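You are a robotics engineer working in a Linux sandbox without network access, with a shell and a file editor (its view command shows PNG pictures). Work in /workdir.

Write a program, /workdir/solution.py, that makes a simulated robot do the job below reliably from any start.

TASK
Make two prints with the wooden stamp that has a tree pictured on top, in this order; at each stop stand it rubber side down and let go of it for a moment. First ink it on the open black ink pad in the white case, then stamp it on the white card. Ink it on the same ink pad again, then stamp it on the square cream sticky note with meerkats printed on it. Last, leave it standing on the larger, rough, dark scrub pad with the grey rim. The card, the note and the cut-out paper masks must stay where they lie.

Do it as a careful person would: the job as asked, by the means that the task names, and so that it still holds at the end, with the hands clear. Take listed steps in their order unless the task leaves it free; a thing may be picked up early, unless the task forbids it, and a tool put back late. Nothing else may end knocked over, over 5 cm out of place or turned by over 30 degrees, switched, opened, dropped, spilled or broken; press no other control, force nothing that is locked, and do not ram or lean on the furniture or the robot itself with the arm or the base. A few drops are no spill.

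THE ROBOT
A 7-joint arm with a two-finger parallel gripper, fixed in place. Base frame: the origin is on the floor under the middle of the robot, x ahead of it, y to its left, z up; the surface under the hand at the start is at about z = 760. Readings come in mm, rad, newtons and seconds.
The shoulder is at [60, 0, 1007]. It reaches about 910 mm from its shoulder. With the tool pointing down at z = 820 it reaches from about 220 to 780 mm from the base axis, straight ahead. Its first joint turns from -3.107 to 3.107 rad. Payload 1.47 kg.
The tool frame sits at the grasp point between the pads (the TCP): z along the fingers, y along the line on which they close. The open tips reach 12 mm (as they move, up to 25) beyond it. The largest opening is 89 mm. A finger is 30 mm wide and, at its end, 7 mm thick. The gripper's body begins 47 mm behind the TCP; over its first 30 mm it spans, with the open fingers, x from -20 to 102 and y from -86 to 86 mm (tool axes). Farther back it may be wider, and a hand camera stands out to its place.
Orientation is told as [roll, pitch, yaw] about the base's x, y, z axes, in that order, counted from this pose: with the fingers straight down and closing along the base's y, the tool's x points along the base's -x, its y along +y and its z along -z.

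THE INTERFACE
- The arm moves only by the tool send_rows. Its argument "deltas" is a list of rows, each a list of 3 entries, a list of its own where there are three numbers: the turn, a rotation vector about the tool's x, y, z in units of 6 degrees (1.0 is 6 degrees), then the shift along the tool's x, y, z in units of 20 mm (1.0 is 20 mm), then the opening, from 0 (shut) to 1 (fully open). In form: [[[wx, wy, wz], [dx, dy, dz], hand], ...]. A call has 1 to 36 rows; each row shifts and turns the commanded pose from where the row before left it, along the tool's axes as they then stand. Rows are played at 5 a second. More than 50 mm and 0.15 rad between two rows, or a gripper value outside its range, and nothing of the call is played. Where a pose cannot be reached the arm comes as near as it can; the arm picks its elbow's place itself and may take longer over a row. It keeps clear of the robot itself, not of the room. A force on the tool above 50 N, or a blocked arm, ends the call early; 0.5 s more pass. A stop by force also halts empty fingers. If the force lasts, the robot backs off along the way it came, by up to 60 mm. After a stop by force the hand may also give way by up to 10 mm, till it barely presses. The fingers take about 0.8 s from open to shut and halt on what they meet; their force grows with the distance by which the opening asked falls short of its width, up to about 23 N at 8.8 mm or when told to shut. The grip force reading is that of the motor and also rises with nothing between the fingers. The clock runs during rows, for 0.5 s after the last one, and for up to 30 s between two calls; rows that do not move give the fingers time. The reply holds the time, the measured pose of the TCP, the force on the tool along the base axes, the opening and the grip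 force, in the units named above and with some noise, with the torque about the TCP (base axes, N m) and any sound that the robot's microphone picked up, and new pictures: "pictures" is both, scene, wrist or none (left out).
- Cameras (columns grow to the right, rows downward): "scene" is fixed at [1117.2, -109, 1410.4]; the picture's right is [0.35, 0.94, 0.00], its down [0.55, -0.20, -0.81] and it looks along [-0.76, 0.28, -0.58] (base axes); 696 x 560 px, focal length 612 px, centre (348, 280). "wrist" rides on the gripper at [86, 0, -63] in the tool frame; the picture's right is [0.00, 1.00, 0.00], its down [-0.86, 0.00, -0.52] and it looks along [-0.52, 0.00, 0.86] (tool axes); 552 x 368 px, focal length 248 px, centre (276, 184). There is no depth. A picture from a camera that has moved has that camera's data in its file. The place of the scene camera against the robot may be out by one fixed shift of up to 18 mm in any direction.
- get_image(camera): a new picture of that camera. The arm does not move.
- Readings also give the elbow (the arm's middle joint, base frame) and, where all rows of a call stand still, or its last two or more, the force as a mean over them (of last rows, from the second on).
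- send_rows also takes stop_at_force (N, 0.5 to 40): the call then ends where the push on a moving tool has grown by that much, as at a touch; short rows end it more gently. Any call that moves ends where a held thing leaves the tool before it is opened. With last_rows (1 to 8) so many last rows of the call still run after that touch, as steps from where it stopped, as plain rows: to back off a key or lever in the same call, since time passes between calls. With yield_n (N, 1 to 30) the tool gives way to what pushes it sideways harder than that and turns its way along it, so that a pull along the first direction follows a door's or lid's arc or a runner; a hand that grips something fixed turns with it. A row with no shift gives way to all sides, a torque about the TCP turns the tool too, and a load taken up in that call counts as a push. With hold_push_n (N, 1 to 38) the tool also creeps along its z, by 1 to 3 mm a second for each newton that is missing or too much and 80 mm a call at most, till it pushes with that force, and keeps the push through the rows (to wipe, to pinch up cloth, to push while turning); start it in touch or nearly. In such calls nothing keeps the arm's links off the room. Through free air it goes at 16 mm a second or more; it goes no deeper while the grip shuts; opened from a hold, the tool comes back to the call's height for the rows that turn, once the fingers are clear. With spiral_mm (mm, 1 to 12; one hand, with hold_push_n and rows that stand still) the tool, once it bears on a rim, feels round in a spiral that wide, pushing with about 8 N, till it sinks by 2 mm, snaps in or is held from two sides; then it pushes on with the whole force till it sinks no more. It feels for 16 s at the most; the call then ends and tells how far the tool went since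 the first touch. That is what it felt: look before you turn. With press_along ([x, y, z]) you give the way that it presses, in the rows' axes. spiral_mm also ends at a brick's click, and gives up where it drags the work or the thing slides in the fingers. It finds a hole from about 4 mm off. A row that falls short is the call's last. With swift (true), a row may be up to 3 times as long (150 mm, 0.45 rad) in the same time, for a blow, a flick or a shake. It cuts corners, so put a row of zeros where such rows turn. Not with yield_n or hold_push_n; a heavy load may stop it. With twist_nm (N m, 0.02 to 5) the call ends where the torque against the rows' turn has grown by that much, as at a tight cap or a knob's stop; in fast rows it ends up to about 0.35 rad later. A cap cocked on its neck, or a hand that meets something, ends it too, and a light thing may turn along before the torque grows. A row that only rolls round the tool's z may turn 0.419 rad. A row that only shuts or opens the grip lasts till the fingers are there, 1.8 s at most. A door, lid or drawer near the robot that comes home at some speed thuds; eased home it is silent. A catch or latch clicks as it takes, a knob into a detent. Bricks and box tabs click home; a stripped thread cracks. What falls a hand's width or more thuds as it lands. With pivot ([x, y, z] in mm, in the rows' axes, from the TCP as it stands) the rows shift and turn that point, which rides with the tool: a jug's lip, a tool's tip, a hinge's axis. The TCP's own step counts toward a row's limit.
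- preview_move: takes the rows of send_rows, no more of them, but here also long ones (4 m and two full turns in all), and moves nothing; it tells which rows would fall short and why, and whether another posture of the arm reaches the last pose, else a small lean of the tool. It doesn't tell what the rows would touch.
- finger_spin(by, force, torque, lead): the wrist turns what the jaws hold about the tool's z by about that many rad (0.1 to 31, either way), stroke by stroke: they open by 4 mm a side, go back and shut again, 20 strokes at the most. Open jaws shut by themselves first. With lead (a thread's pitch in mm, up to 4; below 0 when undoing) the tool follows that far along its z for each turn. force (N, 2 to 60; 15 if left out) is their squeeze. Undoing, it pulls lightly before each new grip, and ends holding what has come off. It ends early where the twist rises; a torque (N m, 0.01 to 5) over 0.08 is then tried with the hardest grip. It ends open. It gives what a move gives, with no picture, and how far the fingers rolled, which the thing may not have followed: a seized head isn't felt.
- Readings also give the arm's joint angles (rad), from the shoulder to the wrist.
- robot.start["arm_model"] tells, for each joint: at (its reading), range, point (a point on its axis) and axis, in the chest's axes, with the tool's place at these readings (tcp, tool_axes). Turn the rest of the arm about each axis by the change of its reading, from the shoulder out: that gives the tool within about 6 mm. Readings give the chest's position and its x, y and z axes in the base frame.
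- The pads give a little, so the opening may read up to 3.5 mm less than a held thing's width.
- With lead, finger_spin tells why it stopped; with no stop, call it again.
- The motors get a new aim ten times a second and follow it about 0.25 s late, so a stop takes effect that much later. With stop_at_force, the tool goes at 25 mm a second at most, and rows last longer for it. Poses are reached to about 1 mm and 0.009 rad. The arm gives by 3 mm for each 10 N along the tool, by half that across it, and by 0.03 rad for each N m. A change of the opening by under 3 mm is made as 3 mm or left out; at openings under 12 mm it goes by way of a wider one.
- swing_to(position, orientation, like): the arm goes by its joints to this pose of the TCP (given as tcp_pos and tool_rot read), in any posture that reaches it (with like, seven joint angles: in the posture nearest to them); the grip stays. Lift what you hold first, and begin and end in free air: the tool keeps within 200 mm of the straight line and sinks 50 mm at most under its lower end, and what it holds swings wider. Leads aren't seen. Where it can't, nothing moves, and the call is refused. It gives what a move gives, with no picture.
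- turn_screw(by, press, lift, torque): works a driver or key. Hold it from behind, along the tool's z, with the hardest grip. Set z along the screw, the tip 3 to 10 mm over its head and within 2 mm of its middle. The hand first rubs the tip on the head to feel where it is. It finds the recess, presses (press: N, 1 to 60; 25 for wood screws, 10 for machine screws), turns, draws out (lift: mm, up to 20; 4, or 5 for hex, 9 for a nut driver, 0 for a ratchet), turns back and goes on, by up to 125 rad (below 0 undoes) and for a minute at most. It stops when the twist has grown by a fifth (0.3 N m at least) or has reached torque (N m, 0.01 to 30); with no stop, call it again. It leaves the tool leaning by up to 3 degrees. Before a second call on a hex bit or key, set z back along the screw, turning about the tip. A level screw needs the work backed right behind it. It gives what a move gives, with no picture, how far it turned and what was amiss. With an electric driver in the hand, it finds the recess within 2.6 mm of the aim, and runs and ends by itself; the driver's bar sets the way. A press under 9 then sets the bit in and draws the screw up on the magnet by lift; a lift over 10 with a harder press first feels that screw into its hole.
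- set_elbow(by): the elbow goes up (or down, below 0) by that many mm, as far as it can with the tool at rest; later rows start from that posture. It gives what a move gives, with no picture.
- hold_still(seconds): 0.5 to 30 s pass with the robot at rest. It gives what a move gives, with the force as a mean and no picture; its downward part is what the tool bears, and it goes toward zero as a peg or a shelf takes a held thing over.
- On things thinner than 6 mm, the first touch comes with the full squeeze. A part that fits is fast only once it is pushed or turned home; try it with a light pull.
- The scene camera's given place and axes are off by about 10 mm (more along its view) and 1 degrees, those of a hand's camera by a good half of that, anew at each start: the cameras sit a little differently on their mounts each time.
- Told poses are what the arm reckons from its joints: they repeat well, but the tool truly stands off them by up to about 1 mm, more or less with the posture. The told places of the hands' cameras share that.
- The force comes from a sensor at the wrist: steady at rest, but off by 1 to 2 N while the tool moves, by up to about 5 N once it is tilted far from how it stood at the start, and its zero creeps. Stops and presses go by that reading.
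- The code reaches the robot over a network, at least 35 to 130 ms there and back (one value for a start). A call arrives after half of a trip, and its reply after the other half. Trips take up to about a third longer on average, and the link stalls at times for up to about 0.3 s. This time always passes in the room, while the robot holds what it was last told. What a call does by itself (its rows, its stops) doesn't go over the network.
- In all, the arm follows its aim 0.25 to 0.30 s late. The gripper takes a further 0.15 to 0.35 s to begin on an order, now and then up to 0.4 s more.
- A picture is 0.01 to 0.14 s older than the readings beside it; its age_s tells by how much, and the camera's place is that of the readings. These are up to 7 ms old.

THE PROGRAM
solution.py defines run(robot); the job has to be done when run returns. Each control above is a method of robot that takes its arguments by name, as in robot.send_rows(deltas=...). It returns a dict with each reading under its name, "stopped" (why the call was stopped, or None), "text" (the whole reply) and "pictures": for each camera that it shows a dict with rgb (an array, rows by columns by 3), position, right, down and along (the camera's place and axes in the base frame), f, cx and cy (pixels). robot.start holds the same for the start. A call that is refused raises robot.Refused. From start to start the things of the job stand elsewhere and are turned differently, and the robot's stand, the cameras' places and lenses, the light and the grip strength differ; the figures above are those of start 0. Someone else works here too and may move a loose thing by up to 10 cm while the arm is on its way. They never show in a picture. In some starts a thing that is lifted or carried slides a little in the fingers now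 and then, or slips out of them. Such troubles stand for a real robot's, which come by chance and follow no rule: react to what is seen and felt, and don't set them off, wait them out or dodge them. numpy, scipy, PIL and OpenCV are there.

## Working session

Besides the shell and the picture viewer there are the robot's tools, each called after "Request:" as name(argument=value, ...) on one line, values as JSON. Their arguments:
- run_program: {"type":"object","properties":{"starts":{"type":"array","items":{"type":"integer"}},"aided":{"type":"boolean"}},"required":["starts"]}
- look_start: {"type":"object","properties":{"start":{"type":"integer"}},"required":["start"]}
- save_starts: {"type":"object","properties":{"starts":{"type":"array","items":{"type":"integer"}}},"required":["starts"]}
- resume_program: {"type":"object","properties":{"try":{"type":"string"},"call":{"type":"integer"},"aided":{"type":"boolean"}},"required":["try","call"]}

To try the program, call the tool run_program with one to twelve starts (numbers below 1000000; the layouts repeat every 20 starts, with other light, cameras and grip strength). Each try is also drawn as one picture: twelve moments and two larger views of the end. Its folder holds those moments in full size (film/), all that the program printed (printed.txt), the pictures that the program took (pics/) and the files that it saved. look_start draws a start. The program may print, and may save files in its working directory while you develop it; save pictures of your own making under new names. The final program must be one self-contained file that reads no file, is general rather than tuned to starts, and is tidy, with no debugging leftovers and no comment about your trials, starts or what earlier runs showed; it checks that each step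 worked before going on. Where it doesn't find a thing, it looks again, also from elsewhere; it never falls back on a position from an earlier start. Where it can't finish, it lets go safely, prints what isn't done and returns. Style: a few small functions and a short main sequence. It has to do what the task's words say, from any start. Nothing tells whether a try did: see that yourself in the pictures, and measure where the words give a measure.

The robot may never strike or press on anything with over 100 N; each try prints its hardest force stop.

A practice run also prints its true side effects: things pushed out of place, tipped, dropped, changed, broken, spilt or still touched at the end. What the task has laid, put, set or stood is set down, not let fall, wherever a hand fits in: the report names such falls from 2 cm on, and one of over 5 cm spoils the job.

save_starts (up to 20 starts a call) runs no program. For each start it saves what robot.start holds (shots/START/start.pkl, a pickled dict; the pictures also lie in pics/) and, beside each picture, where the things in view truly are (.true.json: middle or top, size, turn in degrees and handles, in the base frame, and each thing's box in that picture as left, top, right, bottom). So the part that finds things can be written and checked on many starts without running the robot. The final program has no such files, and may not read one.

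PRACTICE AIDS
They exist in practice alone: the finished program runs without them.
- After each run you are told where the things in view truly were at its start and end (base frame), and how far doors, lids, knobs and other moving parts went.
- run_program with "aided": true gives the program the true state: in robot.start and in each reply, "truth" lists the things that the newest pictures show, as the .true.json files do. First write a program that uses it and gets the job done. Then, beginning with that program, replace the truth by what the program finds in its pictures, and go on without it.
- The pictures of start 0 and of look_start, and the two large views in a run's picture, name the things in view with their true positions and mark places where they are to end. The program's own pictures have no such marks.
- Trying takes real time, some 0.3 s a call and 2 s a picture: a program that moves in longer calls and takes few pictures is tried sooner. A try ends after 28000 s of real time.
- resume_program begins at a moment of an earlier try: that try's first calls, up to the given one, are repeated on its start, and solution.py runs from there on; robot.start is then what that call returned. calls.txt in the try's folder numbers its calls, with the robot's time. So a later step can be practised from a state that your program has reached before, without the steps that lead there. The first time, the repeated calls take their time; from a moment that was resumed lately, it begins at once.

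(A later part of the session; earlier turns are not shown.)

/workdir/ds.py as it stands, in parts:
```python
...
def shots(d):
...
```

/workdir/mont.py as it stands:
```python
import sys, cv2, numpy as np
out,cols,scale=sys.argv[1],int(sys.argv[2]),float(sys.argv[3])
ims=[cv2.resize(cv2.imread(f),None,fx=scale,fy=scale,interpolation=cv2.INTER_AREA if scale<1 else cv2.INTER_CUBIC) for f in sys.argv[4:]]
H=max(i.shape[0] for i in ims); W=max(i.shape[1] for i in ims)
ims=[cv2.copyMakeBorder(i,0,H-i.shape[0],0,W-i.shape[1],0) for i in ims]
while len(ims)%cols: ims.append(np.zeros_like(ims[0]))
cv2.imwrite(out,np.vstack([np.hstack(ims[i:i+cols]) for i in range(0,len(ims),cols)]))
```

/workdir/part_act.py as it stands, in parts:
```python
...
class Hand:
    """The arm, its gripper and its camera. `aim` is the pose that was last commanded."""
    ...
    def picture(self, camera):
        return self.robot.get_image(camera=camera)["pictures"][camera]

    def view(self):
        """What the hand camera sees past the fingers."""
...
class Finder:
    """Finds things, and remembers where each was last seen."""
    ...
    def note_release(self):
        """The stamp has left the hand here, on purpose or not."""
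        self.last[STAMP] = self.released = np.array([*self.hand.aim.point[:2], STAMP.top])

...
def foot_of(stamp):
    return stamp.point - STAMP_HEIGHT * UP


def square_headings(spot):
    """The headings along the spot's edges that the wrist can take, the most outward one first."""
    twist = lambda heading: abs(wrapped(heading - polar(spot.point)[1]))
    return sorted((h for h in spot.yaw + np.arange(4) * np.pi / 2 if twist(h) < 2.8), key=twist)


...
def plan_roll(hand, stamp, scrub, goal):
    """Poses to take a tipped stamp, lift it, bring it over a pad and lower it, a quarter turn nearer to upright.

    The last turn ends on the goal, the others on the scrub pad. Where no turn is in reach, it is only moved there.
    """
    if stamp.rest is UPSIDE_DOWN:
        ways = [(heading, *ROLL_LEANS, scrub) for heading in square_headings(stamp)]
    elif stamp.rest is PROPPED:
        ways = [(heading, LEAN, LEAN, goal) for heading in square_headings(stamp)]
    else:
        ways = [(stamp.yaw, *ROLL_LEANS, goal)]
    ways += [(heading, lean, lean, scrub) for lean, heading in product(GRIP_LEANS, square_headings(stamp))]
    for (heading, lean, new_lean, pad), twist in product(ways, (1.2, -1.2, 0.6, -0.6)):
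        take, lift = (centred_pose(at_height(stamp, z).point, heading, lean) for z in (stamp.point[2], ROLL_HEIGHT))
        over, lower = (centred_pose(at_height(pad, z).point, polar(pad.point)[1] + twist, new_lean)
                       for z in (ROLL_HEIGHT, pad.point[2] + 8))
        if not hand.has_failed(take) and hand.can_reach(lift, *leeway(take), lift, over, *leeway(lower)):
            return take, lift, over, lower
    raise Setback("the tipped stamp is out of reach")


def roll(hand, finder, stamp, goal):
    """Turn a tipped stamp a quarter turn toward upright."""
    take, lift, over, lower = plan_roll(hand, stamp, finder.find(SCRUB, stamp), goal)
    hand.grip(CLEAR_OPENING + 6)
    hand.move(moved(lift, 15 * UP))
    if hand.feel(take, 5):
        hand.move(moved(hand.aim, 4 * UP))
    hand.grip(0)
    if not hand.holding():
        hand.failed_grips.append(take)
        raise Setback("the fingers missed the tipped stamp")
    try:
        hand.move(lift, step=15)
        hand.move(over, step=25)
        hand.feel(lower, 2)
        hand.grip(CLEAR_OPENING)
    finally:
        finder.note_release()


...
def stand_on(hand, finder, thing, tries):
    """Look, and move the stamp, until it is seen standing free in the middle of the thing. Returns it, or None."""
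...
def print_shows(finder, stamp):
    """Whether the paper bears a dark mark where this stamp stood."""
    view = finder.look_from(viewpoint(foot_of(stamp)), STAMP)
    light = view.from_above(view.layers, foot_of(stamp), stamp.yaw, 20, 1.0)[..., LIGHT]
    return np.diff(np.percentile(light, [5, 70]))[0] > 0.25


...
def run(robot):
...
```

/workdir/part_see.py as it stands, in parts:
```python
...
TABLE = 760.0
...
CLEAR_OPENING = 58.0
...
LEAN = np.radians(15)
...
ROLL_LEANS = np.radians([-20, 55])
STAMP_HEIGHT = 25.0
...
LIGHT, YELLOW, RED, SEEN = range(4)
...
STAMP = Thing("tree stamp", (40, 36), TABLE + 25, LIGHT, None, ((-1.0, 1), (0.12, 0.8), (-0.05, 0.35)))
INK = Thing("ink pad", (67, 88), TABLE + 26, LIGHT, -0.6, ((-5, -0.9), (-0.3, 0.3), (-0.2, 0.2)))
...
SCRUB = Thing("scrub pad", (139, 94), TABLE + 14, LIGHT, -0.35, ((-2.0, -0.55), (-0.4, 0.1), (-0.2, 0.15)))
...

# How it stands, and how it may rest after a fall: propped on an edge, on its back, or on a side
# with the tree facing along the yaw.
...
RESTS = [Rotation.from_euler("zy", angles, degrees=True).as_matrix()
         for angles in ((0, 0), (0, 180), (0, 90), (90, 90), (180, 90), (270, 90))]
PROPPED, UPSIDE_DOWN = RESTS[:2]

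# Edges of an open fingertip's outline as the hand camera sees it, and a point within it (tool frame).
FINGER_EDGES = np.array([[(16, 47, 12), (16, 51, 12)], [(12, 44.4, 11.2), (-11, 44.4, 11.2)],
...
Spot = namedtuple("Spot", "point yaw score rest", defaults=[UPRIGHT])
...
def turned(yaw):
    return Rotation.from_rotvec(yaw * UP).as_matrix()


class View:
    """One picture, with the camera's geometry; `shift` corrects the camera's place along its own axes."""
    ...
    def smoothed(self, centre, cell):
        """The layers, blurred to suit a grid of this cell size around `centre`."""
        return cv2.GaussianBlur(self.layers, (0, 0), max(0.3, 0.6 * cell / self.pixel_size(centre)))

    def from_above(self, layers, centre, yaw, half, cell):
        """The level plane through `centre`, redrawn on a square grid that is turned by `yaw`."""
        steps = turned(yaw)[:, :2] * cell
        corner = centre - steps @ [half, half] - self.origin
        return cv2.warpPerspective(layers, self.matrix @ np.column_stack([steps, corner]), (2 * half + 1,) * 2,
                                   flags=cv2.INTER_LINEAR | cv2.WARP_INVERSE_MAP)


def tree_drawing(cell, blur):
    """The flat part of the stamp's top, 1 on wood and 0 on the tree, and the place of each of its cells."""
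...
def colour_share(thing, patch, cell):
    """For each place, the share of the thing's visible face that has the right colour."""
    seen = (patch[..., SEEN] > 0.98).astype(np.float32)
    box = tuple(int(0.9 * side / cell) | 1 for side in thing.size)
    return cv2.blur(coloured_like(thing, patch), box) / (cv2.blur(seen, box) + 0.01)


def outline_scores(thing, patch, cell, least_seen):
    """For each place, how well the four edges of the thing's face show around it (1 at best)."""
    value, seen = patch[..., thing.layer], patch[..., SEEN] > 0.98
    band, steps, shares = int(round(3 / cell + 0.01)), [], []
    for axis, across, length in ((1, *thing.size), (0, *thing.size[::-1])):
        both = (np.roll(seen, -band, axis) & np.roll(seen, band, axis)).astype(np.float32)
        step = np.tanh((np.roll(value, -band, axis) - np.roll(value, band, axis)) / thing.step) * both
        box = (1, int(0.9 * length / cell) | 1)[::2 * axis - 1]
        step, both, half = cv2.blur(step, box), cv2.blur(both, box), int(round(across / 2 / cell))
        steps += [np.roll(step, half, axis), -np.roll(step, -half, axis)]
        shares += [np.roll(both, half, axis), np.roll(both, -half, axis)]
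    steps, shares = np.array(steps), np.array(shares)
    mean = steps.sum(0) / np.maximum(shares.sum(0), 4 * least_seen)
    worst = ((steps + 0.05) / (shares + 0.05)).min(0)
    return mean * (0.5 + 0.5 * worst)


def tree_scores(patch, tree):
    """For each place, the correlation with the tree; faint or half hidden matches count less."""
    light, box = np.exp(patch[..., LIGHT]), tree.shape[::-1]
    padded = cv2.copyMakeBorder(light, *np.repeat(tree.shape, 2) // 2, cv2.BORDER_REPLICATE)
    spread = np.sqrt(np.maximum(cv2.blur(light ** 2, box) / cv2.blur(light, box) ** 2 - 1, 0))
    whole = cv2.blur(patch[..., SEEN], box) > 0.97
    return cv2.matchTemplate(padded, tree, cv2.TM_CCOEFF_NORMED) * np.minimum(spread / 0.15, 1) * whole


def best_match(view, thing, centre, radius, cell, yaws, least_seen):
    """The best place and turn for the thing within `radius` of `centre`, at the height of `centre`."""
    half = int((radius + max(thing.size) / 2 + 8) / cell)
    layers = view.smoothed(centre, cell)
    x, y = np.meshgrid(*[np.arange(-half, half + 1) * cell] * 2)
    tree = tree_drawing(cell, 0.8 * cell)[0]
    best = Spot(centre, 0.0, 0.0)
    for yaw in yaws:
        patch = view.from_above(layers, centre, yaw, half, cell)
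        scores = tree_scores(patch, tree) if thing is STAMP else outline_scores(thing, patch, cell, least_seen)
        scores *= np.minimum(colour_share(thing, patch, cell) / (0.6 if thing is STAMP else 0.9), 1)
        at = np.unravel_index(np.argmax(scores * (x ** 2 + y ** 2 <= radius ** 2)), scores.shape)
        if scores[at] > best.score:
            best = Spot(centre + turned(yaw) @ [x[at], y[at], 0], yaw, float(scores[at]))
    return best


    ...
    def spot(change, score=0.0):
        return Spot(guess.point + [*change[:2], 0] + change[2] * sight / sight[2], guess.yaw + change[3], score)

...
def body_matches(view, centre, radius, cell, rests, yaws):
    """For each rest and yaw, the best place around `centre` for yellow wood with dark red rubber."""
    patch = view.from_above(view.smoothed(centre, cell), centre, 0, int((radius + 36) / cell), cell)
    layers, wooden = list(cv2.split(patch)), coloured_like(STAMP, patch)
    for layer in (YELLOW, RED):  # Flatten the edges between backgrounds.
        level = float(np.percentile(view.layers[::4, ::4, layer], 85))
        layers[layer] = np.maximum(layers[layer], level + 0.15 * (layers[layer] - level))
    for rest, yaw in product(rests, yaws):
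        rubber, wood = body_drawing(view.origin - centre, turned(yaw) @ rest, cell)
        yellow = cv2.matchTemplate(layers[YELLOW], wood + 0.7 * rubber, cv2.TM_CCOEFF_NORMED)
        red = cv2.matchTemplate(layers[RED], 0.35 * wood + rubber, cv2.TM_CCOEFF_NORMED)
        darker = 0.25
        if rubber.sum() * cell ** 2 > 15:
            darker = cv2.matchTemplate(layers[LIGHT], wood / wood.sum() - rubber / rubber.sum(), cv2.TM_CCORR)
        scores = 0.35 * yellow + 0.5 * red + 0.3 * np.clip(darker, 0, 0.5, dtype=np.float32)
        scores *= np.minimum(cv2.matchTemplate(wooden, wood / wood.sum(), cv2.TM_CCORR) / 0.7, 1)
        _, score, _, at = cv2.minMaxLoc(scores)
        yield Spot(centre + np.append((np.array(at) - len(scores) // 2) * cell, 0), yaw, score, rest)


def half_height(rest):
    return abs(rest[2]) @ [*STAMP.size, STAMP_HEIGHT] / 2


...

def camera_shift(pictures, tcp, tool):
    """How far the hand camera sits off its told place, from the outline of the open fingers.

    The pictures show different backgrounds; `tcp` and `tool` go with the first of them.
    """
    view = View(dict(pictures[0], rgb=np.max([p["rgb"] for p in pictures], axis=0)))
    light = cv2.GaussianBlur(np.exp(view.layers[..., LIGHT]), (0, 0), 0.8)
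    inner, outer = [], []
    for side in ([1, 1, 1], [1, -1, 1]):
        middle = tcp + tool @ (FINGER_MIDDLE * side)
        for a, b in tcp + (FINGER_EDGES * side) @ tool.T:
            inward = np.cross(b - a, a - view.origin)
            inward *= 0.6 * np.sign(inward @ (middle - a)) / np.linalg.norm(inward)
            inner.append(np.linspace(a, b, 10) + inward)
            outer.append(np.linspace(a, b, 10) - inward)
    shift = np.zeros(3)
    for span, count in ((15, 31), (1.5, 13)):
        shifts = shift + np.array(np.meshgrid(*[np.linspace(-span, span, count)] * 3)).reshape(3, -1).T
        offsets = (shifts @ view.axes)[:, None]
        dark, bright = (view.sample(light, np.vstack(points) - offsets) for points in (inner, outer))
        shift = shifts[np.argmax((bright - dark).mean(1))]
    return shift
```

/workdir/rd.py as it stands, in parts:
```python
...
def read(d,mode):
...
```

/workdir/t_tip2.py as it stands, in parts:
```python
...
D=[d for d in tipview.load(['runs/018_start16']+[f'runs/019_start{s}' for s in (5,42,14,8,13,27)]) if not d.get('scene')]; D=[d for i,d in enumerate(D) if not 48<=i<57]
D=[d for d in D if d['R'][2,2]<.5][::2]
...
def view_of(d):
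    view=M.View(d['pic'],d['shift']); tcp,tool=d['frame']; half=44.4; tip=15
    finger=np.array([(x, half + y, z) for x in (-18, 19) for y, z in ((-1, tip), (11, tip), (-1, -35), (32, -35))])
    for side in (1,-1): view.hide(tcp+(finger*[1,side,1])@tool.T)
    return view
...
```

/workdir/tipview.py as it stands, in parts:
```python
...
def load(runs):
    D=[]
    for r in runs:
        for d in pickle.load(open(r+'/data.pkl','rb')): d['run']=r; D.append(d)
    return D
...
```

```bash
cd /workdir && cat part_see.py part_act.py > solution.py && cat ds.py && python - <<'E'
import ds,numpy as np
S=[s for s in ds.shots('runs/030_start73') if s['truth'].get('wooden tree stamp',{}).get('tilt',0)>40]
print(len(S))
for s in S[:24]: print(s['n'],s['file'][-14:],s['reply']['tcp_pos'])
print(S[0]['truth']['wooden tree stamp'])
import subprocess
subprocess.run(['python','mont.py','v/a.png','3','0.85']+[s['file'] for s in S[:3]+S[6:9]])
E
```

```text
"""pairs the wrist pictures of a run with the truth that came with them"""
import pickle,glob,json,numpy as np
from tl import load
def shots(d):
    L=pickle.load(open(d+'/log.pkl','rb')); shift=np.zeros(3); out=[]; last=None
    files=sorted(glob.glob(d+'/pics/*_wrist.png'),key=lambda f:int(f.split('/')[-1].split('_')[0]))[1:]
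    for e in L:
        if e[0]=='fn' and e[1]=='camera_shift': shift=e[3][0] if isinstance(e[3],tuple) else np.array(eval(e[3].replace('array','')))
    T={}
    for e in L:
        if e[0] in('start','call'):
            o=e[-1]
            if 'tcp_pos' in o: last=o
            for t in o.get('truth',[]): T[t['name']]=t
            if e[0]=='call' and e[2]=='get_image' and e[3]['camera']=='wrist':
                out.append(dict(n=e[1],reply=last,truth=dict(T),shift=shift,file=files[len(out)]))
    return out
552
65 /079_wrist.png [680.8, 193.2, 935.2]
67 /082_wrist.png [680.9, 193.2, 935.1]
69 /084_wrist.png [680.7, 192.8, 894.4]
72 /087_wrist.png [731.0, -98.0, 935.2]
74 /090_wrist.png [730.9, -98.1, 935.0]
76 /092_wrist.png [731.0, -98.3, 895.4]
78 /095_wrist.png [660.3, 319.5, 999.9]
80 /097_wrist.png [781.8, 140.2, 935.6]
82 /100_wrist.png [680.4, 157.7, 936.9]
84 /102_wrist.png [680.7, 157.3, 897.2]
86 /105_wrist.png [457.2, 210.8, 999.8]
88 /107_wrist.png [616.7, 15.8, 935.8]
90 /110_wrist.png [671.4, 155.3, 930.9]
92 /112_wrist.png [671.0, 155.5, 891.5]
94 /115_wrist.png [311.2, 629.2, 998.5]
96 /117_wrist.png [272.9, 348.3, 934.6]
98 /120_wrist.png [272.9, 348.4, 934.7]
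100 /122_wrist.png [273.1, 347.2, 895.0]
102 /125_wrist.png [227.5, 415.3, 999.8]
104 /127_wrist.png [263.1, 330.0, 934.7]
106 /129_wrist.png [263.0, 330.0, 934.7]
108 /132_wrist.png [262.5, 329.6, 895.0]
110 /134_wrist.png [726.6, -142.2, 1002.2]
112 /137_wrist.png [680.1, 158.1, 935.8]
{'name': 'wooden tree stamp', 'centre': [701.0, 169.0, 782.0], 'size': [40.0, 36.0, 25.0], 'yaw': -133.0, 'tilt': 52, 'foot_top_z': [760.0, 804.0]}
```

View /workdir/v/a.png

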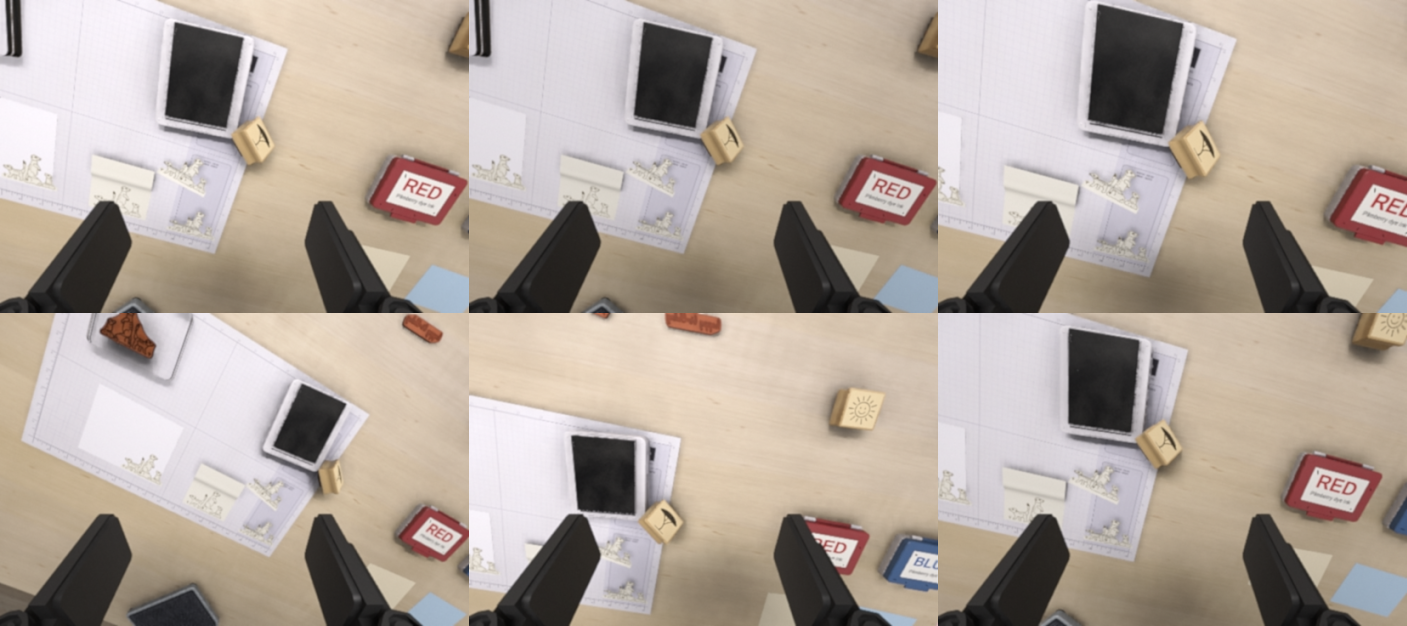

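```bash
cd /workdir && cp part_see.py part_see_030.py && cp part_act.py part_act_030.py && cat > t_slant2.py <<'E'
from t_tip2 import D,view_of,load,Pool,sys,pickle,time,ds
import numpy as np,part_see_030 as S
from part_see_030 import *
np.set_printoptions(precision=2,suppress=True,linewidth=180)
P='runs/028_start2025/pics/'
def frame(p):
    r,d,a=(np.array(p[k]) for k in('right','down','along'))
    tool=np.array([r,d,a]).T@np.array([[0,1,0],[-0.857,0,-0.515],[-0.515,0,0.857]])
    return np.array(p['position'])-tool@[86,0,-63],tool
for n in (30,33,54):
    p=load(P+'%03d_wrist.png'%n); D.append(dict(pic=p,shift=(-7,2.25,4.75),frame=frame(p),near=np.array([600,10,785.]),truth=dict(centre=np.array([607,6,781.]),tilt=48)))
for s in ds.shots('runs/030_start73'):
    if s['n'] in (65,69,78,80,82,84,86,90,92):
        p=load(s['file']); D.append(dict(pic=p,shift=s['shift'],frame=frame(p),near=np.array([700,200,785.]),truth=dict(centre=np.array([701,169,782.]),tilt=52)))
best = lambda spots: max(spots, key=lambda spot: spot.score)
def plane(view,layers,centre,axes,half,cell):
    steps = axes[:, :2] * cell
    corner = centre - steps @ [half, half] - view.origin
    return cv2.warpPerspective(layers, view.matrix @ np.column_stack([steps, corner]), (2 * half + 1,) * 2, flags=cv2.INTER_LINEAR | cv2.WARP_INVERSE_MAP)
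SL=[Rotation.from_euler("zy",(z,a),degrees=True).as_matrix() for z in (0,90,180,270) for a in (25,40,55)]
def slanted(view,centre,yaws):
    layers,tree=view.smoothed(centre,1.0),tree_drawing(1.0,0.8)[0]
    for rest,yaw in product(SL,yaws):
        axes=turned(yaw)@rest
        if (view.origin-centre)@axes[:,2]<0.3*np.linalg.norm(view.origin-centre): continue
        patch=plane(view,layers,centre+12.5*axes[:,2],axes,27,1.0)
        scores=(tree_scores(patch,tree)*np.minimum(colour_share(STAMP,patch,1.0)/0.6,1))[18:-18,18:-18]
        _,score,_,at=cv2.minMaxLoc(scores)
        yield Spot(centre+axes[:,:2]@(np.array(at)-9),yaw,score,rest)
def one(i):
    d=D[i]; view=view_of(d)
    rough = best(body_matches(view, np.array([*d['near'][:2],785.]), 70 if d.get('fp') else 170, 2.0, RESTS, np.radians(range(0, 360, 15))))
    yaws = rough.yaw + np.radians([quarter + trim for quarter in range(0, 360, 90) for trim in range(-10, 11, 5)])
    sight, spots = rough.point - view.origin, []
    for ground, rest in product((TABLE + 1, SCRUB.top, INK.top), RESTS[1:]):
        rise = ground + half_height(rest) - rough.point[2]
        spots += body_matches(view, rough.point + rise * sight / sight[2], 14, 1.0, [rest], yaws)
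    ly=best(spots); t=time.time()
    sl=best(slanted(view,rough.point,np.radians(range(0,360,6)))); t=time.time()-t
    if d.get('fp'): return i,-1,sl.score,ly.score,0,0,0,0,0,t
    return i,d['truth'].get('tilt',90),sl.score,ly.score,*(sl.point-d['truth']['centre']),np.degrees(sl.yaw)%360,np.degrees(np.arccos(sl.rest[2,2])),t
if __name__=='__main__':
  with Pool() as pool:
    r=np.array(pool.map(one,range(len(D))))
    print(r[(r[:,1]>0)&(r[:,1]<70)]); f=r[r[:,1]<0]; print('FP slant',np.sort(f[:,2])[::-1][:8]); o=r[r[:,1]>=70]; o=o[np.argsort(-o[:,2])]; print('lying, by slant score\n',o[:16][:,[0,1,2,3,8]])
E
time python t_slant2.py
```

```text
[[139.    34.     0.92   0.76  -1.11  -0.23   4.21  60.    40.     0.19]
 [140.    34.     0.94   0.77  -0.85   0.21   4.21  60.    40.     0.19]
 [141.    27.     0.96   0.78   4.37   2.41   4.   144.    25.     0.19]
 [142.    27.     0.95   0.78   4.22   2.15   3.58 144.    25.     0.2 ]
 [145.    33.     0.95   0.7   -1.41   2.23   3.    78.    25.     0.2 ]
 [146.    33.     0.93   0.69  -0.29  -1.31   6.21  84.    40.     0.19]
 [176.    48.     0.83   0.78  -1.53  -0.92  -3.37 264.    55.     0.21]
 [177.    48.     0.96   0.76   0.05   0.47   4.82 264.    55.     0.21]
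 [178.    48.     0.96   0.75  -0.01  -0.1    4.   264.    55.     0.2 ]
 [179.    52.     0.95   0.69   2.45   3.53   7.91 318.    55.     0.2 ]
 [180.    52.     0.96   0.7    1.24   2.13   3.82 318.    55.     0.21]
 [181.    52.     0.68   0.71   1.2    7.95   4.64 138.    55.     0.19]
 [182.    52.     0.96   0.68   5.54   1.66   7.1  318.    55.     0.18]
 [183.    52.     0.97   0.68   2.15   2.     4.64 318.    55.     0.22]
 [184.    52.     0.98   0.69   2.15   2.     4.64 318.    55.     0.21]
 [185.    52.     0.65   0.59 -37.41 -16.66   4.29 144.    40.     0.18]
 [186.    52.     0.97   0.66   1.68   1.97   3.   318.    55.     0.2 ]
 [187.    52.     0.98   0.71   1.97   1.51   6.28 318.    55.     0.2 ]]
FP slant [0.78 0.73 0.73 0.7  0.69 0.67 0.66 0.66]
lying, by slant score
 [[ 18.    90.     0.86   0.91  40.  ]
 [ 77.    90.     0.86   0.88  25.  ]
 [121.    90.     0.84   0.85  25.  ]
 [126.    90.     0.84   0.85  25.  ]
 [ 47.    90.     0.84   0.86  25.  ]
 [ 75.    90.     0.84   0.85  40.  ]
 [ 20.    90.     0.84   0.91  40.  ]
 [ 69.    90.     0.83   0.82  40.  ]
 [ 74.    90.     0.83   0.86  25.  ]
 [ 34.    90.     0.83   0.87  40.  ]
 [ 33.    90.     0.82   0.84  40.  ]
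 [ 32.    90.     0.82   0.88  25.  ]
 [117.    90.     0.82   0.89  25.  ]
 [109.    90.     0.82   0.86  25.  ]
 [ 16.    90.     0.82   0.74  40.  ]
 [ 59.    90.     0.81   0.85  25.  ]]
real	2m3.273s
user	3m59.771s
sys	0m1.006s
```

```bash
cd /workdir && python - <<'E'
s=open('part_see.py').read()
def rep(s,a,b):
    assert s.count(a)==1,(s.count(a),a); return s.replace(a,b)
i=s.index("# How it stands, and how it may rest"); j=s.index("# Edges of an open fingertip")
s=s[:i]+'''# How it stands, and how it may rest after a fall: on its back, or on a side or aslant
# with the tree facing along the yaw.
UPRIGHT, UPSIDE_DOWN = np.eye(3), np.diag([-1.0, 1.0, -1.0])
ON_SIDE, ASLANT = ([Rotation.from_euler("zy", angles, degrees=True).as_matrix()
                    for angles in product((0, 90, 180, 270), tilts)] for tilts in ([90], [25, 40, 55]))
LYING = [UPSIDE_DOWN, *ON_SIDE]

'''+s[j:]
s=rep(s,'''    def from_above(self, layers, centre, yaw, half, cell):
        """The level plane through `centre`, redrawn on a square grid that is turned by `yaw`."""
        steps = turned(yaw)[:, :2] * cell
''','''    def face_on(self, layers, centre, axes, half, cell):
        """The plane through `centre`, redrawn on a square grid along the first two of these axes."""
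        steps = axes[:, :2] * cell
''')
s=rep(s,"view.from_above(layers, centre, yaw, half, cell)","view.face_on(layers, centre, turned(yaw), half, cell)")
s=rep(s,"view.from_above(view.smoothed(centre, cell), centre, 0, int(","view.face_on(view.smoothed(centre, cell), centre, UPRIGHT, int(")
s=rep(s,'''def tree_scores(patch, tree):
    """For each place, the correlation with the tree; faint or half hidden matches count less."""''','''def tree_scores(patch, tree, cell):
    """For each place, the correlation with the tree on wood; faint or half hidden matches count less."""''')
s=rep(s,'''    whole = cv2.blur(patch[..., SEEN], box) > 0.97
    return cv2.matchTemplate(padded, tree, cv2.TM_CCOEFF_NORMED) * np.minimum(spread / 0.15, 1) * whole
''','''    whole = cv2.blur(patch[..., SEEN], box) > 0.97
    wooden = np.minimum(colour_share(STAMP, patch, cell) / 0.6, 1)
    return cv2.matchTemplate(padded, tree, cv2.TM_CCOEFF_NORMED) * np.minimum(spread / 0.15, 1) * whole * wooden
''')
s=rep(s,"    return mean * (0.5 + 0.5 * worst)\n","    return mean * (0.5 + 0.5 * worst) * np.minimum(colour_share(thing, patch, cell) / 0.9, 1)\n")
s=rep(s,'''        scores = tree_scores(patch, tree) if thing is STAMP else outline_scores(thing, patch, cell, least_seen)
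        scores *= np.minimum(colour_share(thing, patch, cell) / (0.6 if thing is STAMP else 0.9), 1)
''','''        scores = tree_scores(patch, tree, cell) if thing is STAMP else outline_scores(thing, patch, cell, least_seen)
''')
i=s.index("def half_height(rest):"); j=s.index("def camera_shift(")
s=s[:i]+'''def slant_matches(view, middle):
    """For each slant and yaw that faces the camera, the best place for the tree on a stamp near `middle`."""
    layers, tree, eye = view.smoothed(middle, 1.0), tree_drawing(1.0, 0.8)[0], view.origin - middle
    for rest, yaw in product(ASLANT, np.radians(range(0, 360, 6))):
        axes = turned(yaw) @ rest
        if eye @ axes[:, 2] > 0.3 * np.linalg.norm(eye):
            patch = view.face_on(layers, middle + STAMP_HEIGHT / 2 * axes[:, 2], axes, 27, 1.0)
            _, score, _, at = cv2.minMaxLoc(tree_scores(patch, tree, 1.0)[18:-18, 18:-18])
            yield Spot(middle + axes[:, :2] @ (np.array(at) - 9), yaw, score, rest)


def half_height(rest):
    return abs(rest[2]) @ [*STAMP.size, STAMP_HEIGHT] / 2


def see_tipped(view, near, radius):
    """A stamp that has tipped in any way, on the table or on a pad; or None."""
    best = lambda spots: max(spots, key=lambda spot: spot.score)
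    rough = best(body_matches(view, near, radius, 2.0, [UPRIGHT, *LYING], np.radians(range(0, 360, 15))))
    slanted = best(slant_matches(view, rough.point))
    if slanted.score > 0.89:
        return slanted
    yaws = rough.yaw + np.radians([quarter + trim for quarter in range(0, 360, 90) for trim in range(-10, 11, 5)])
    sight, spots = rough.point - view.origin, []
    for ground, rest in product((TABLE + 1, SCRUB.top, INK.top), LYING):
        rise = ground + half_height(rest) - rough.point[2]
        spots += body_matches(view, rough.point + rise * sight / sight[2], 14, 1.0, [rest], yaws)
    return best(spots) if best(spots).score > 0.745 else None


'''+s[j:]
open('part_see.py','w').write(s)
a=open('part_act.py').read()
a=rep(a,"view.from_above(view.layers, foot_of(stamp), stamp.yaw, 20, 1.0)","view.face_on(view.layers, foot_of(stamp), turned(stamp.yaw), 20, 1.0)")
a=rep(a,'''    if stamp.rest is UPSIDE_DOWN:
        ways = [(heading, *ROLL_LEANS, scrub) for heading in square_headings(stamp)]
    elif stamp.rest is PROPPED:
        ways = [(heading, LEAN, LEAN, goal) for heading in square_headings(stamp)]
    else:
        ways = [(stamp.yaw, *ROLL_LEANS, goal)]
''','''    leans = ROLL_LEANS[0], min(ROLL_LEANS[0] + np.arccos(stamp.rest[2, 2]), ROLL_LEANS[1])
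    if stamp.rest is UPSIDE_DOWN:
        ways = [(heading, *leans, scrub) for heading in square_headings(stamp)]
    else:
        ways = [(stamp.yaw, *leans, pad) for pad in (goal, scrub)]
''')
a=rep(a,"bring it over a pad and lower it, a quarter turn nearer to upright.","bring it over a pad and lower it, turned nearer to upright.")
a=rep(a,"Turn a tipped stamp a quarter turn toward upright.","Turn a tipped stamp toward upright, by a quarter turn at most.")
open('part_act.py','w').write(a)
E
grep -n "from_above\|PROPPED\|RESTS" part_see.py part_act.py; awk 'length>120' part_see.py part_act.py
cat > t_tip6.py <<'E'
from t_slant2 import D,view_of,Pool,np,turned
import part_see as S
def one(i):
    d=D[i]; v=S.View(d['pic'],d['shift']); v.layers=view_of(d).layers
    l=S.see_tipped(v,np.array([*d['near'][:2],785.]),70 if d.get('fp') else 170)
    if l is None: return i,0,0,0,0,0,d.get('fp',0)
    if d.get('fp'): return i,l.score,0,0,0,0,1
    ax=turned(l.yaw)@l.rest; e=l.point-d['truth']['centre']
    up=np.degrees(np.arccos(np.clip(ax[:,2]@d['R'][:,2],-1,1))) if 'R' in d else abs(np.degrees(np.arccos(np.clip(ax[2,2],-1,1)))-d['truth']['tilt'])
    return i,l.score,*e,up,0
if __name__=='__main__':
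  with Pool() as pool:
    r=np.array(pool.map(one,range(len(D)))); tp=r[r[:,6]==0]
    lat=np.hypot(tp[:,2],tp[:,3]); seen=tp[:,1]>0; good=seen&(lat<15)&(tp[:,5]<26)
    print('n',len(tp),'good',good.sum(),'unseen',tp[~seen,0],'wrong',tp[seen&~good],'FP',r[(r[:,6]==1)&(r[:,1]>0)])
E
python t_tip6.py
cat > part_res.py <<'E'

def run(robot):
    hand = Hand(robot); hand.opening = CLEAR_OPENING
    hand.shift = np.array((-7, 2.25, 4.75) if hand.aim.point[1] < 120 else SHIFT73)
    robot.start.setdefault('pictures', {})['scene'] = hand.picture('scene')
    finder = Finder(hand); finder.note_release()
    print(stand_on(hand, finder, INK, 5))
E
python - <<'E'
import ds
s=ds.shots('runs/030_start73')[5]['shift']; print(s)
t=open('part_res.py').read().replace('SHIFT73',str(tuple(float(x) for x in s))); open('part_res.py','w').write(t)
E
sed -n 58,66p runs/030_start73/calls.txt; cat part_see.py part_act.py part_res.py part_dev.py > solution.py; python -c "import solution"
```

```text
n 172 good 166 unseen [ 16. 152. 154. 181. 185.] wrong [[176.     0.78   1.04   1.88   0.    42.     0.  ]] FP [[166.     0.75   0.     0.     0.     0.     1.  ]]
[8.25 1.5  8.  ]
58 81.8 s send_rows
59 83.0 s send_rows
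60 84.9 s send_rows
61 86.1 s send_rows
62 87.2 s send_rows
63 89.0 s send_rows
64 90.7 s send_rows
65 90.8 s get_image
66 95.1 s send_rows
```

Request:
resume_program(try="030_start73", call=62, aided=true)

```text
start 73: the program ran to its end; ended at 172 s after 49 calls; force stops 0; side effects: none; picture: runs/031_start73/film.png
truly, at the start (base frame, mm): wooden tree stamp middle [352.0, 126.0, 772.0], turned 160.0 degrees; black ink pad middle [743.0, 238.0, 777.0], turned -84.0 degrees; white stamped card middle [609.0, 455.0, 763.0], its own corners [[558.0, 519.0, 763.0], [558.0, 392.0, 763.0], [660.0, 392.0, 763.0], [660.0, 519.0, 763.0]], 100% lying open; stamped sticky note middle [588.0, 307.0, 765.0], its own corners [[550.0, 345.0, 763.0], [551.0, 269.0, 763.0], [626.0, 269.0, 768.0], [625.0, 345.0, 768.0]], 100% lying open; stamp scrub pad middle [321.0, 258.0, 767.0], turned -35.0 degrees; cream card middle [565.0, -60.0, 760.0], its own corners [[525.0, -10.0, 760.0], [531.0, -114.0, 760.0], [605.0, -111.0, 760.0], [599.0, -6.0, 760.0]], 100% lying open; curled spare mask middle [560.0, 205.0, 764.0], its own corners [[545.0, 239.0, 763.0], [546.0, 171.0, 763.0], [584.0, 193.0, 767.0], [587.0, 204.0, 767.0]], 100% lying open; lid of the red ink pad middle [697.0, -50.0, 777.0], turned to -0.0 degrees (shut 0.0, open 170.0); curled spare mask middle [631.0, 231.0, 764.0], its own corners [[624.0, 268.0, 764.0], [608.0, 203.0, 764.0], [653.0, 214.0, 766.0], [658.0, 224.0, 766.0]], 100% lying open; red ink pad middle [700.0, -50.0, 767.0], turned -90.0 degrees; blue card middle [560.0, -200.0, 760.0], its own corners [[527.0, -145.0, 760.0], [519.0, -250.0, 760.0], [593.0, -255.0, 760.0], [601.0, -150.0, 760.0]], 100% lying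 open; lid of the blue ink pad middle [697.0, -200.0, 777.0], turned to -0.0 degrees (shut 0.0, open 170.0); ink pad lid middle [743.0, 238.0, 767.0], turned -84.0 degrees; blue ink pad middle [700.0, -200.0, 767.0], turned -90.0 degrees
truly, at the end (base frame, mm): wooden tree stamp middle [749.0, 228.0, 798.0], turned -2.0 degrees; black ink pad middle [744.0, 239.0, 777.0], turned -84.0 degrees; white stamped card middle [609.0, 455.0, 763.0], its own corners [[558.0, 519.0, 763.0], [558.0, 392.0, 763.0], [660.0, 392.0, 763.0], [660.0, 519.0, 763.0]], 100% lying open; stamped sticky note middle [588.0, 307.0, 765.0], its own corners [[550.0, 345.0, 763.0], [551.0, 269.0, 763.0], [626.0, 269.0, 768.0], [625.0, 345.0, 768.0]], 100% lying open; stamp scrub pad middle [321.0, 258.0, 767.0], turned -35.0 degrees; ink pad lid middle [743.0, 238.0, 767.0], turned -84.0 degrees; curled spare mask middle [631.0, 231.0, 764.0], its own corners [[624.0, 268.0, 764.0], [609.0, 203.0, 764.0], [653.0, 214.0, 766.0], [658.0, 224.0, 766.0]], 100% lying open; grid paper pad middle [667.0, 379.0, 761.0], turned -90.0 degrees; curled spare mask middle [560.0, 205.0, 764.0], its own corners [[545.0, 239.0, 763.0], [546.0, 171.0, 763.0], [584.0, 193.0, 767.0], [587.0, 204.0, 767.0]], 100% lying open; star cling stamp middle [926.0, 265.0, 762.0], turned -100.0 degrees; birthday cling stamp middle [925.0, 170.0, 762.0], turned -88.0 degrees; grass cling stamp middle [926.0, 340.0, 762.0], turned -84.0 degrees; flat meerkat mask middle [574.0, 419.0, 764.0], its own corners [[560.0, 453.0, 764.0], [560.0, 385.0, 763.0], [599.0, 407.0, 764.0], [601.0, 418.0, 764.0]], 100% lying open; meerkat stamp middle [742.0, 494.0, 783.0], turned -87.0 degrees; large acrylic block middle [748.0, 489.0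, 771.0], turned -86.0 degrees; lid of the red ink pad middle [697.0, -50.0, 777.0], turned to -0.0 degrees (shut 0.0, open 170.0)
truly, parts that move: lid of the red ink pad turns from 0 (shut) to 170 (open) degrees: -0 at the start, -0 to -0 on the way, -0 at the end; lid of the blue ink pad turns from 0 (shut) to 170 (open) degrees: -0 at the start, -0 to -0 on the way, -0 at the end
Spot(point=array([750.2296502 , 229.32894419, 807.11199764]), yaw=np.float64(-0.03496206190346397), score=np.float32(0.9806461), rest=array([[1., 0., 0.],
       [0., 1., 0.],
       [0., 0., 1.]]))
```

Request:
resume_program(try="028_start2025", call=21)

```text
start 2025: the program ran to its end; ended at 127 s after 54 calls; force stops 0; side effects: none; picture: runs/032_start2025/film.png
truly, at the start (base frame, mm): wooden tree stamp middle [340.0, -138.0, 772.0], turned 145.0 degrees; black ink pad middle [743.0, 188.0, 777.0], turned -84.0 degrees; white stamped card middle [609.0, 406.0, 763.0], its own corners [[558.0, 469.0, 763.0], [558.0, 342.0, 763.0], [660.0, 342.0, 763.0], [660.0, 469.0, 763.0]], 100% lying open; stamped sticky note middle [588.0, 257.0, 765.0], its own corners [[550.0, 295.0, 763.0], [550.0, 219.0, 763.0], [626.0, 220.0, 768.0], [625.0, 296.0, 768.0]], 100% lying open; stamp scrub pad middle [438.0, 334.0, 767.0], turned 85.0 degrees; flat meerkat mask middle [574.0, 369.0, 764.0], its own corners [[559.0, 403.0, 764.0], [559.0, 335.0, 763.0], [598.0, 357.0, 764.0], [601.0, 368.0, 764.0]], 100% lying open; curled spare mask middle [560.0, 155.0, 764.0], its own corners [[545.0, 189.0, 763.0], [546.0, 121.0, 763.0], [584.0, 143.0, 767.0], [587.0, 154.0, 767.0]], 100% lying open; grid paper pad middle [667.0, 329.0, 761.0], turned -90.0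 degrees; curled spare mask middle [631.0, 181.0, 764.0], its own corners [[624.0, 218.0, 764.0], [608.0, 153.0, 764.0], [653.0, 164.0, 766.0], [658.0, 174.0, 766.0]], 100% lying open; meerkat stamp middle [741.0, 444.0, 783.0], turned -87.0 degrees; large acrylic block middle [748.0, 439.0, 771.0], turned -86.0 degrees; ink pad lid middle [743.0, 188.0, 767.0], turned -84.0 degrees
truly, at the end (base frame, mm): wooden tree stamp middle [748.0, 188.0, 798.0], turned 7.0 degrees; black ink pad middle [743.0, 189.0, 777.0], turned -84.0 degrees; white stamped card middle [609.0, 406.0, 763.0], its own corners [[558.0, 469.0, 763.0], [558.0, 342.0, 763.0], [660.0, 342.0, 763.0], [660.0, 469.0, 763.0]], 100% lying open; stamped sticky note middle [588.0, 257.0, 765.0], its own corners [[550.0, 295.0, 763.0], [551.0, 219.0, 763.0], [626.0, 220.0, 768.0], [625.0, 296.0, 768.0]], 100% lying open; stamp scrub pad middle [438.0, 334.0, 767.0], turned 85.0 degrees; ink pad lid middle [743.0, 188.0, 767.0], turned -84.0 degrees; curled spare mask middle [631.0, 181.0, 764.0], its own corners [[624.0, 218.0, 764.0], [608.0, 153.0, 764.0], [653.0, 164.0, 766.0], [658.0, 174.0, 766.0]], 100% lying open; grid paper pad middle [667.0, 329.0, 761.0], turned -90.0 degrees; curled spare mask middle [560.0, 155.0, 764.0], its own corners [[545.0, 189.0, 763.0], [546.0, 121.0, 763.0], [584.0, 143.0, 767.0], [587.0, 154.0, 767.0]], 100% lying open; flat meerkat mask middle [574.0, 369.0, 764.0], its own corners [[559.0, 403.0, 764.0], [559.0, 335.0, 763.0], [598.0, 357.0, 764.0], [601.0, 368.0, 764.0]], 100% lying open; meerkat stamp middle [741.0, 444.0, 783.0], turned -87.0 degrees; large acrylic block middle [748.0, 439.0, 771.0], turned -86.0 degrees; lid of the red ink pad middle [697.0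, -100.0, 777.0], turned to -0.0 degrees (shut 0.0, open 170.0); red ink pad middle [700.0, -100.0, 767.0], turned -90.0 degrees; wooden sun stamp middle [875.0, -70.0, 772.0], turned -86.0 degrees; cream card middle [565.0, -110.0, 760.0], its own corners [[525.0, -60.0, 760.0], [531.0, -164.0, 760.0], [605.0, -160.0, 760.0], [599.0, -56.0, 760.0]], 100% lying open
truly, parts that move: lid of the red ink pad turns from 0 (shut) to 170 (open) degrees: -0 at the start, -0 to -0 on the way, -0 at the end; lid of the blue ink pad turns from 0 (shut) to 170 (open) degrees: -0 at the start, -0 to -0 on the way, -0 at the end
Spot(point=array([749.89498875, 186.90522683, 810.31268027]), yaw=np.float64(0.11923000826973246), score=np.float32(0.968403), rest=array([[1., 0., 0.],
       [0., 1., 0.],
       [0., 0., 1.]]))
```

```bash
cd /workdir && cat part_see.py part_act.py > solution.py && python - <<'E'
import ast,re
src=open('solution.py').read(); t=ast.parse(src)
names=[n.name for n in ast.walk(t) if isinstance(n,(ast.FunctionDef,ast.ClassDef))]+[x.id for n in t.body if isinstance(n,ast.Assign) for tg in n.targets for x in ast.walk(tg) if isinstance(x,ast.Name)]
print('unused:',[n for n in names if len(re.findall(r'\b%s\b'%n,src))<2])
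print('lines',src.count('\n'),'max',max(map(len,src.splitlines())))
print([l for l in src.splitlines() if re.search(r'open\(|pickle|truth|imwrite|sleep|DROP',l)])
E
python -c "import solution"; cp solution.py solution_033.py
```

```text
unused: ['run']
lines 885 max 119
[]
```

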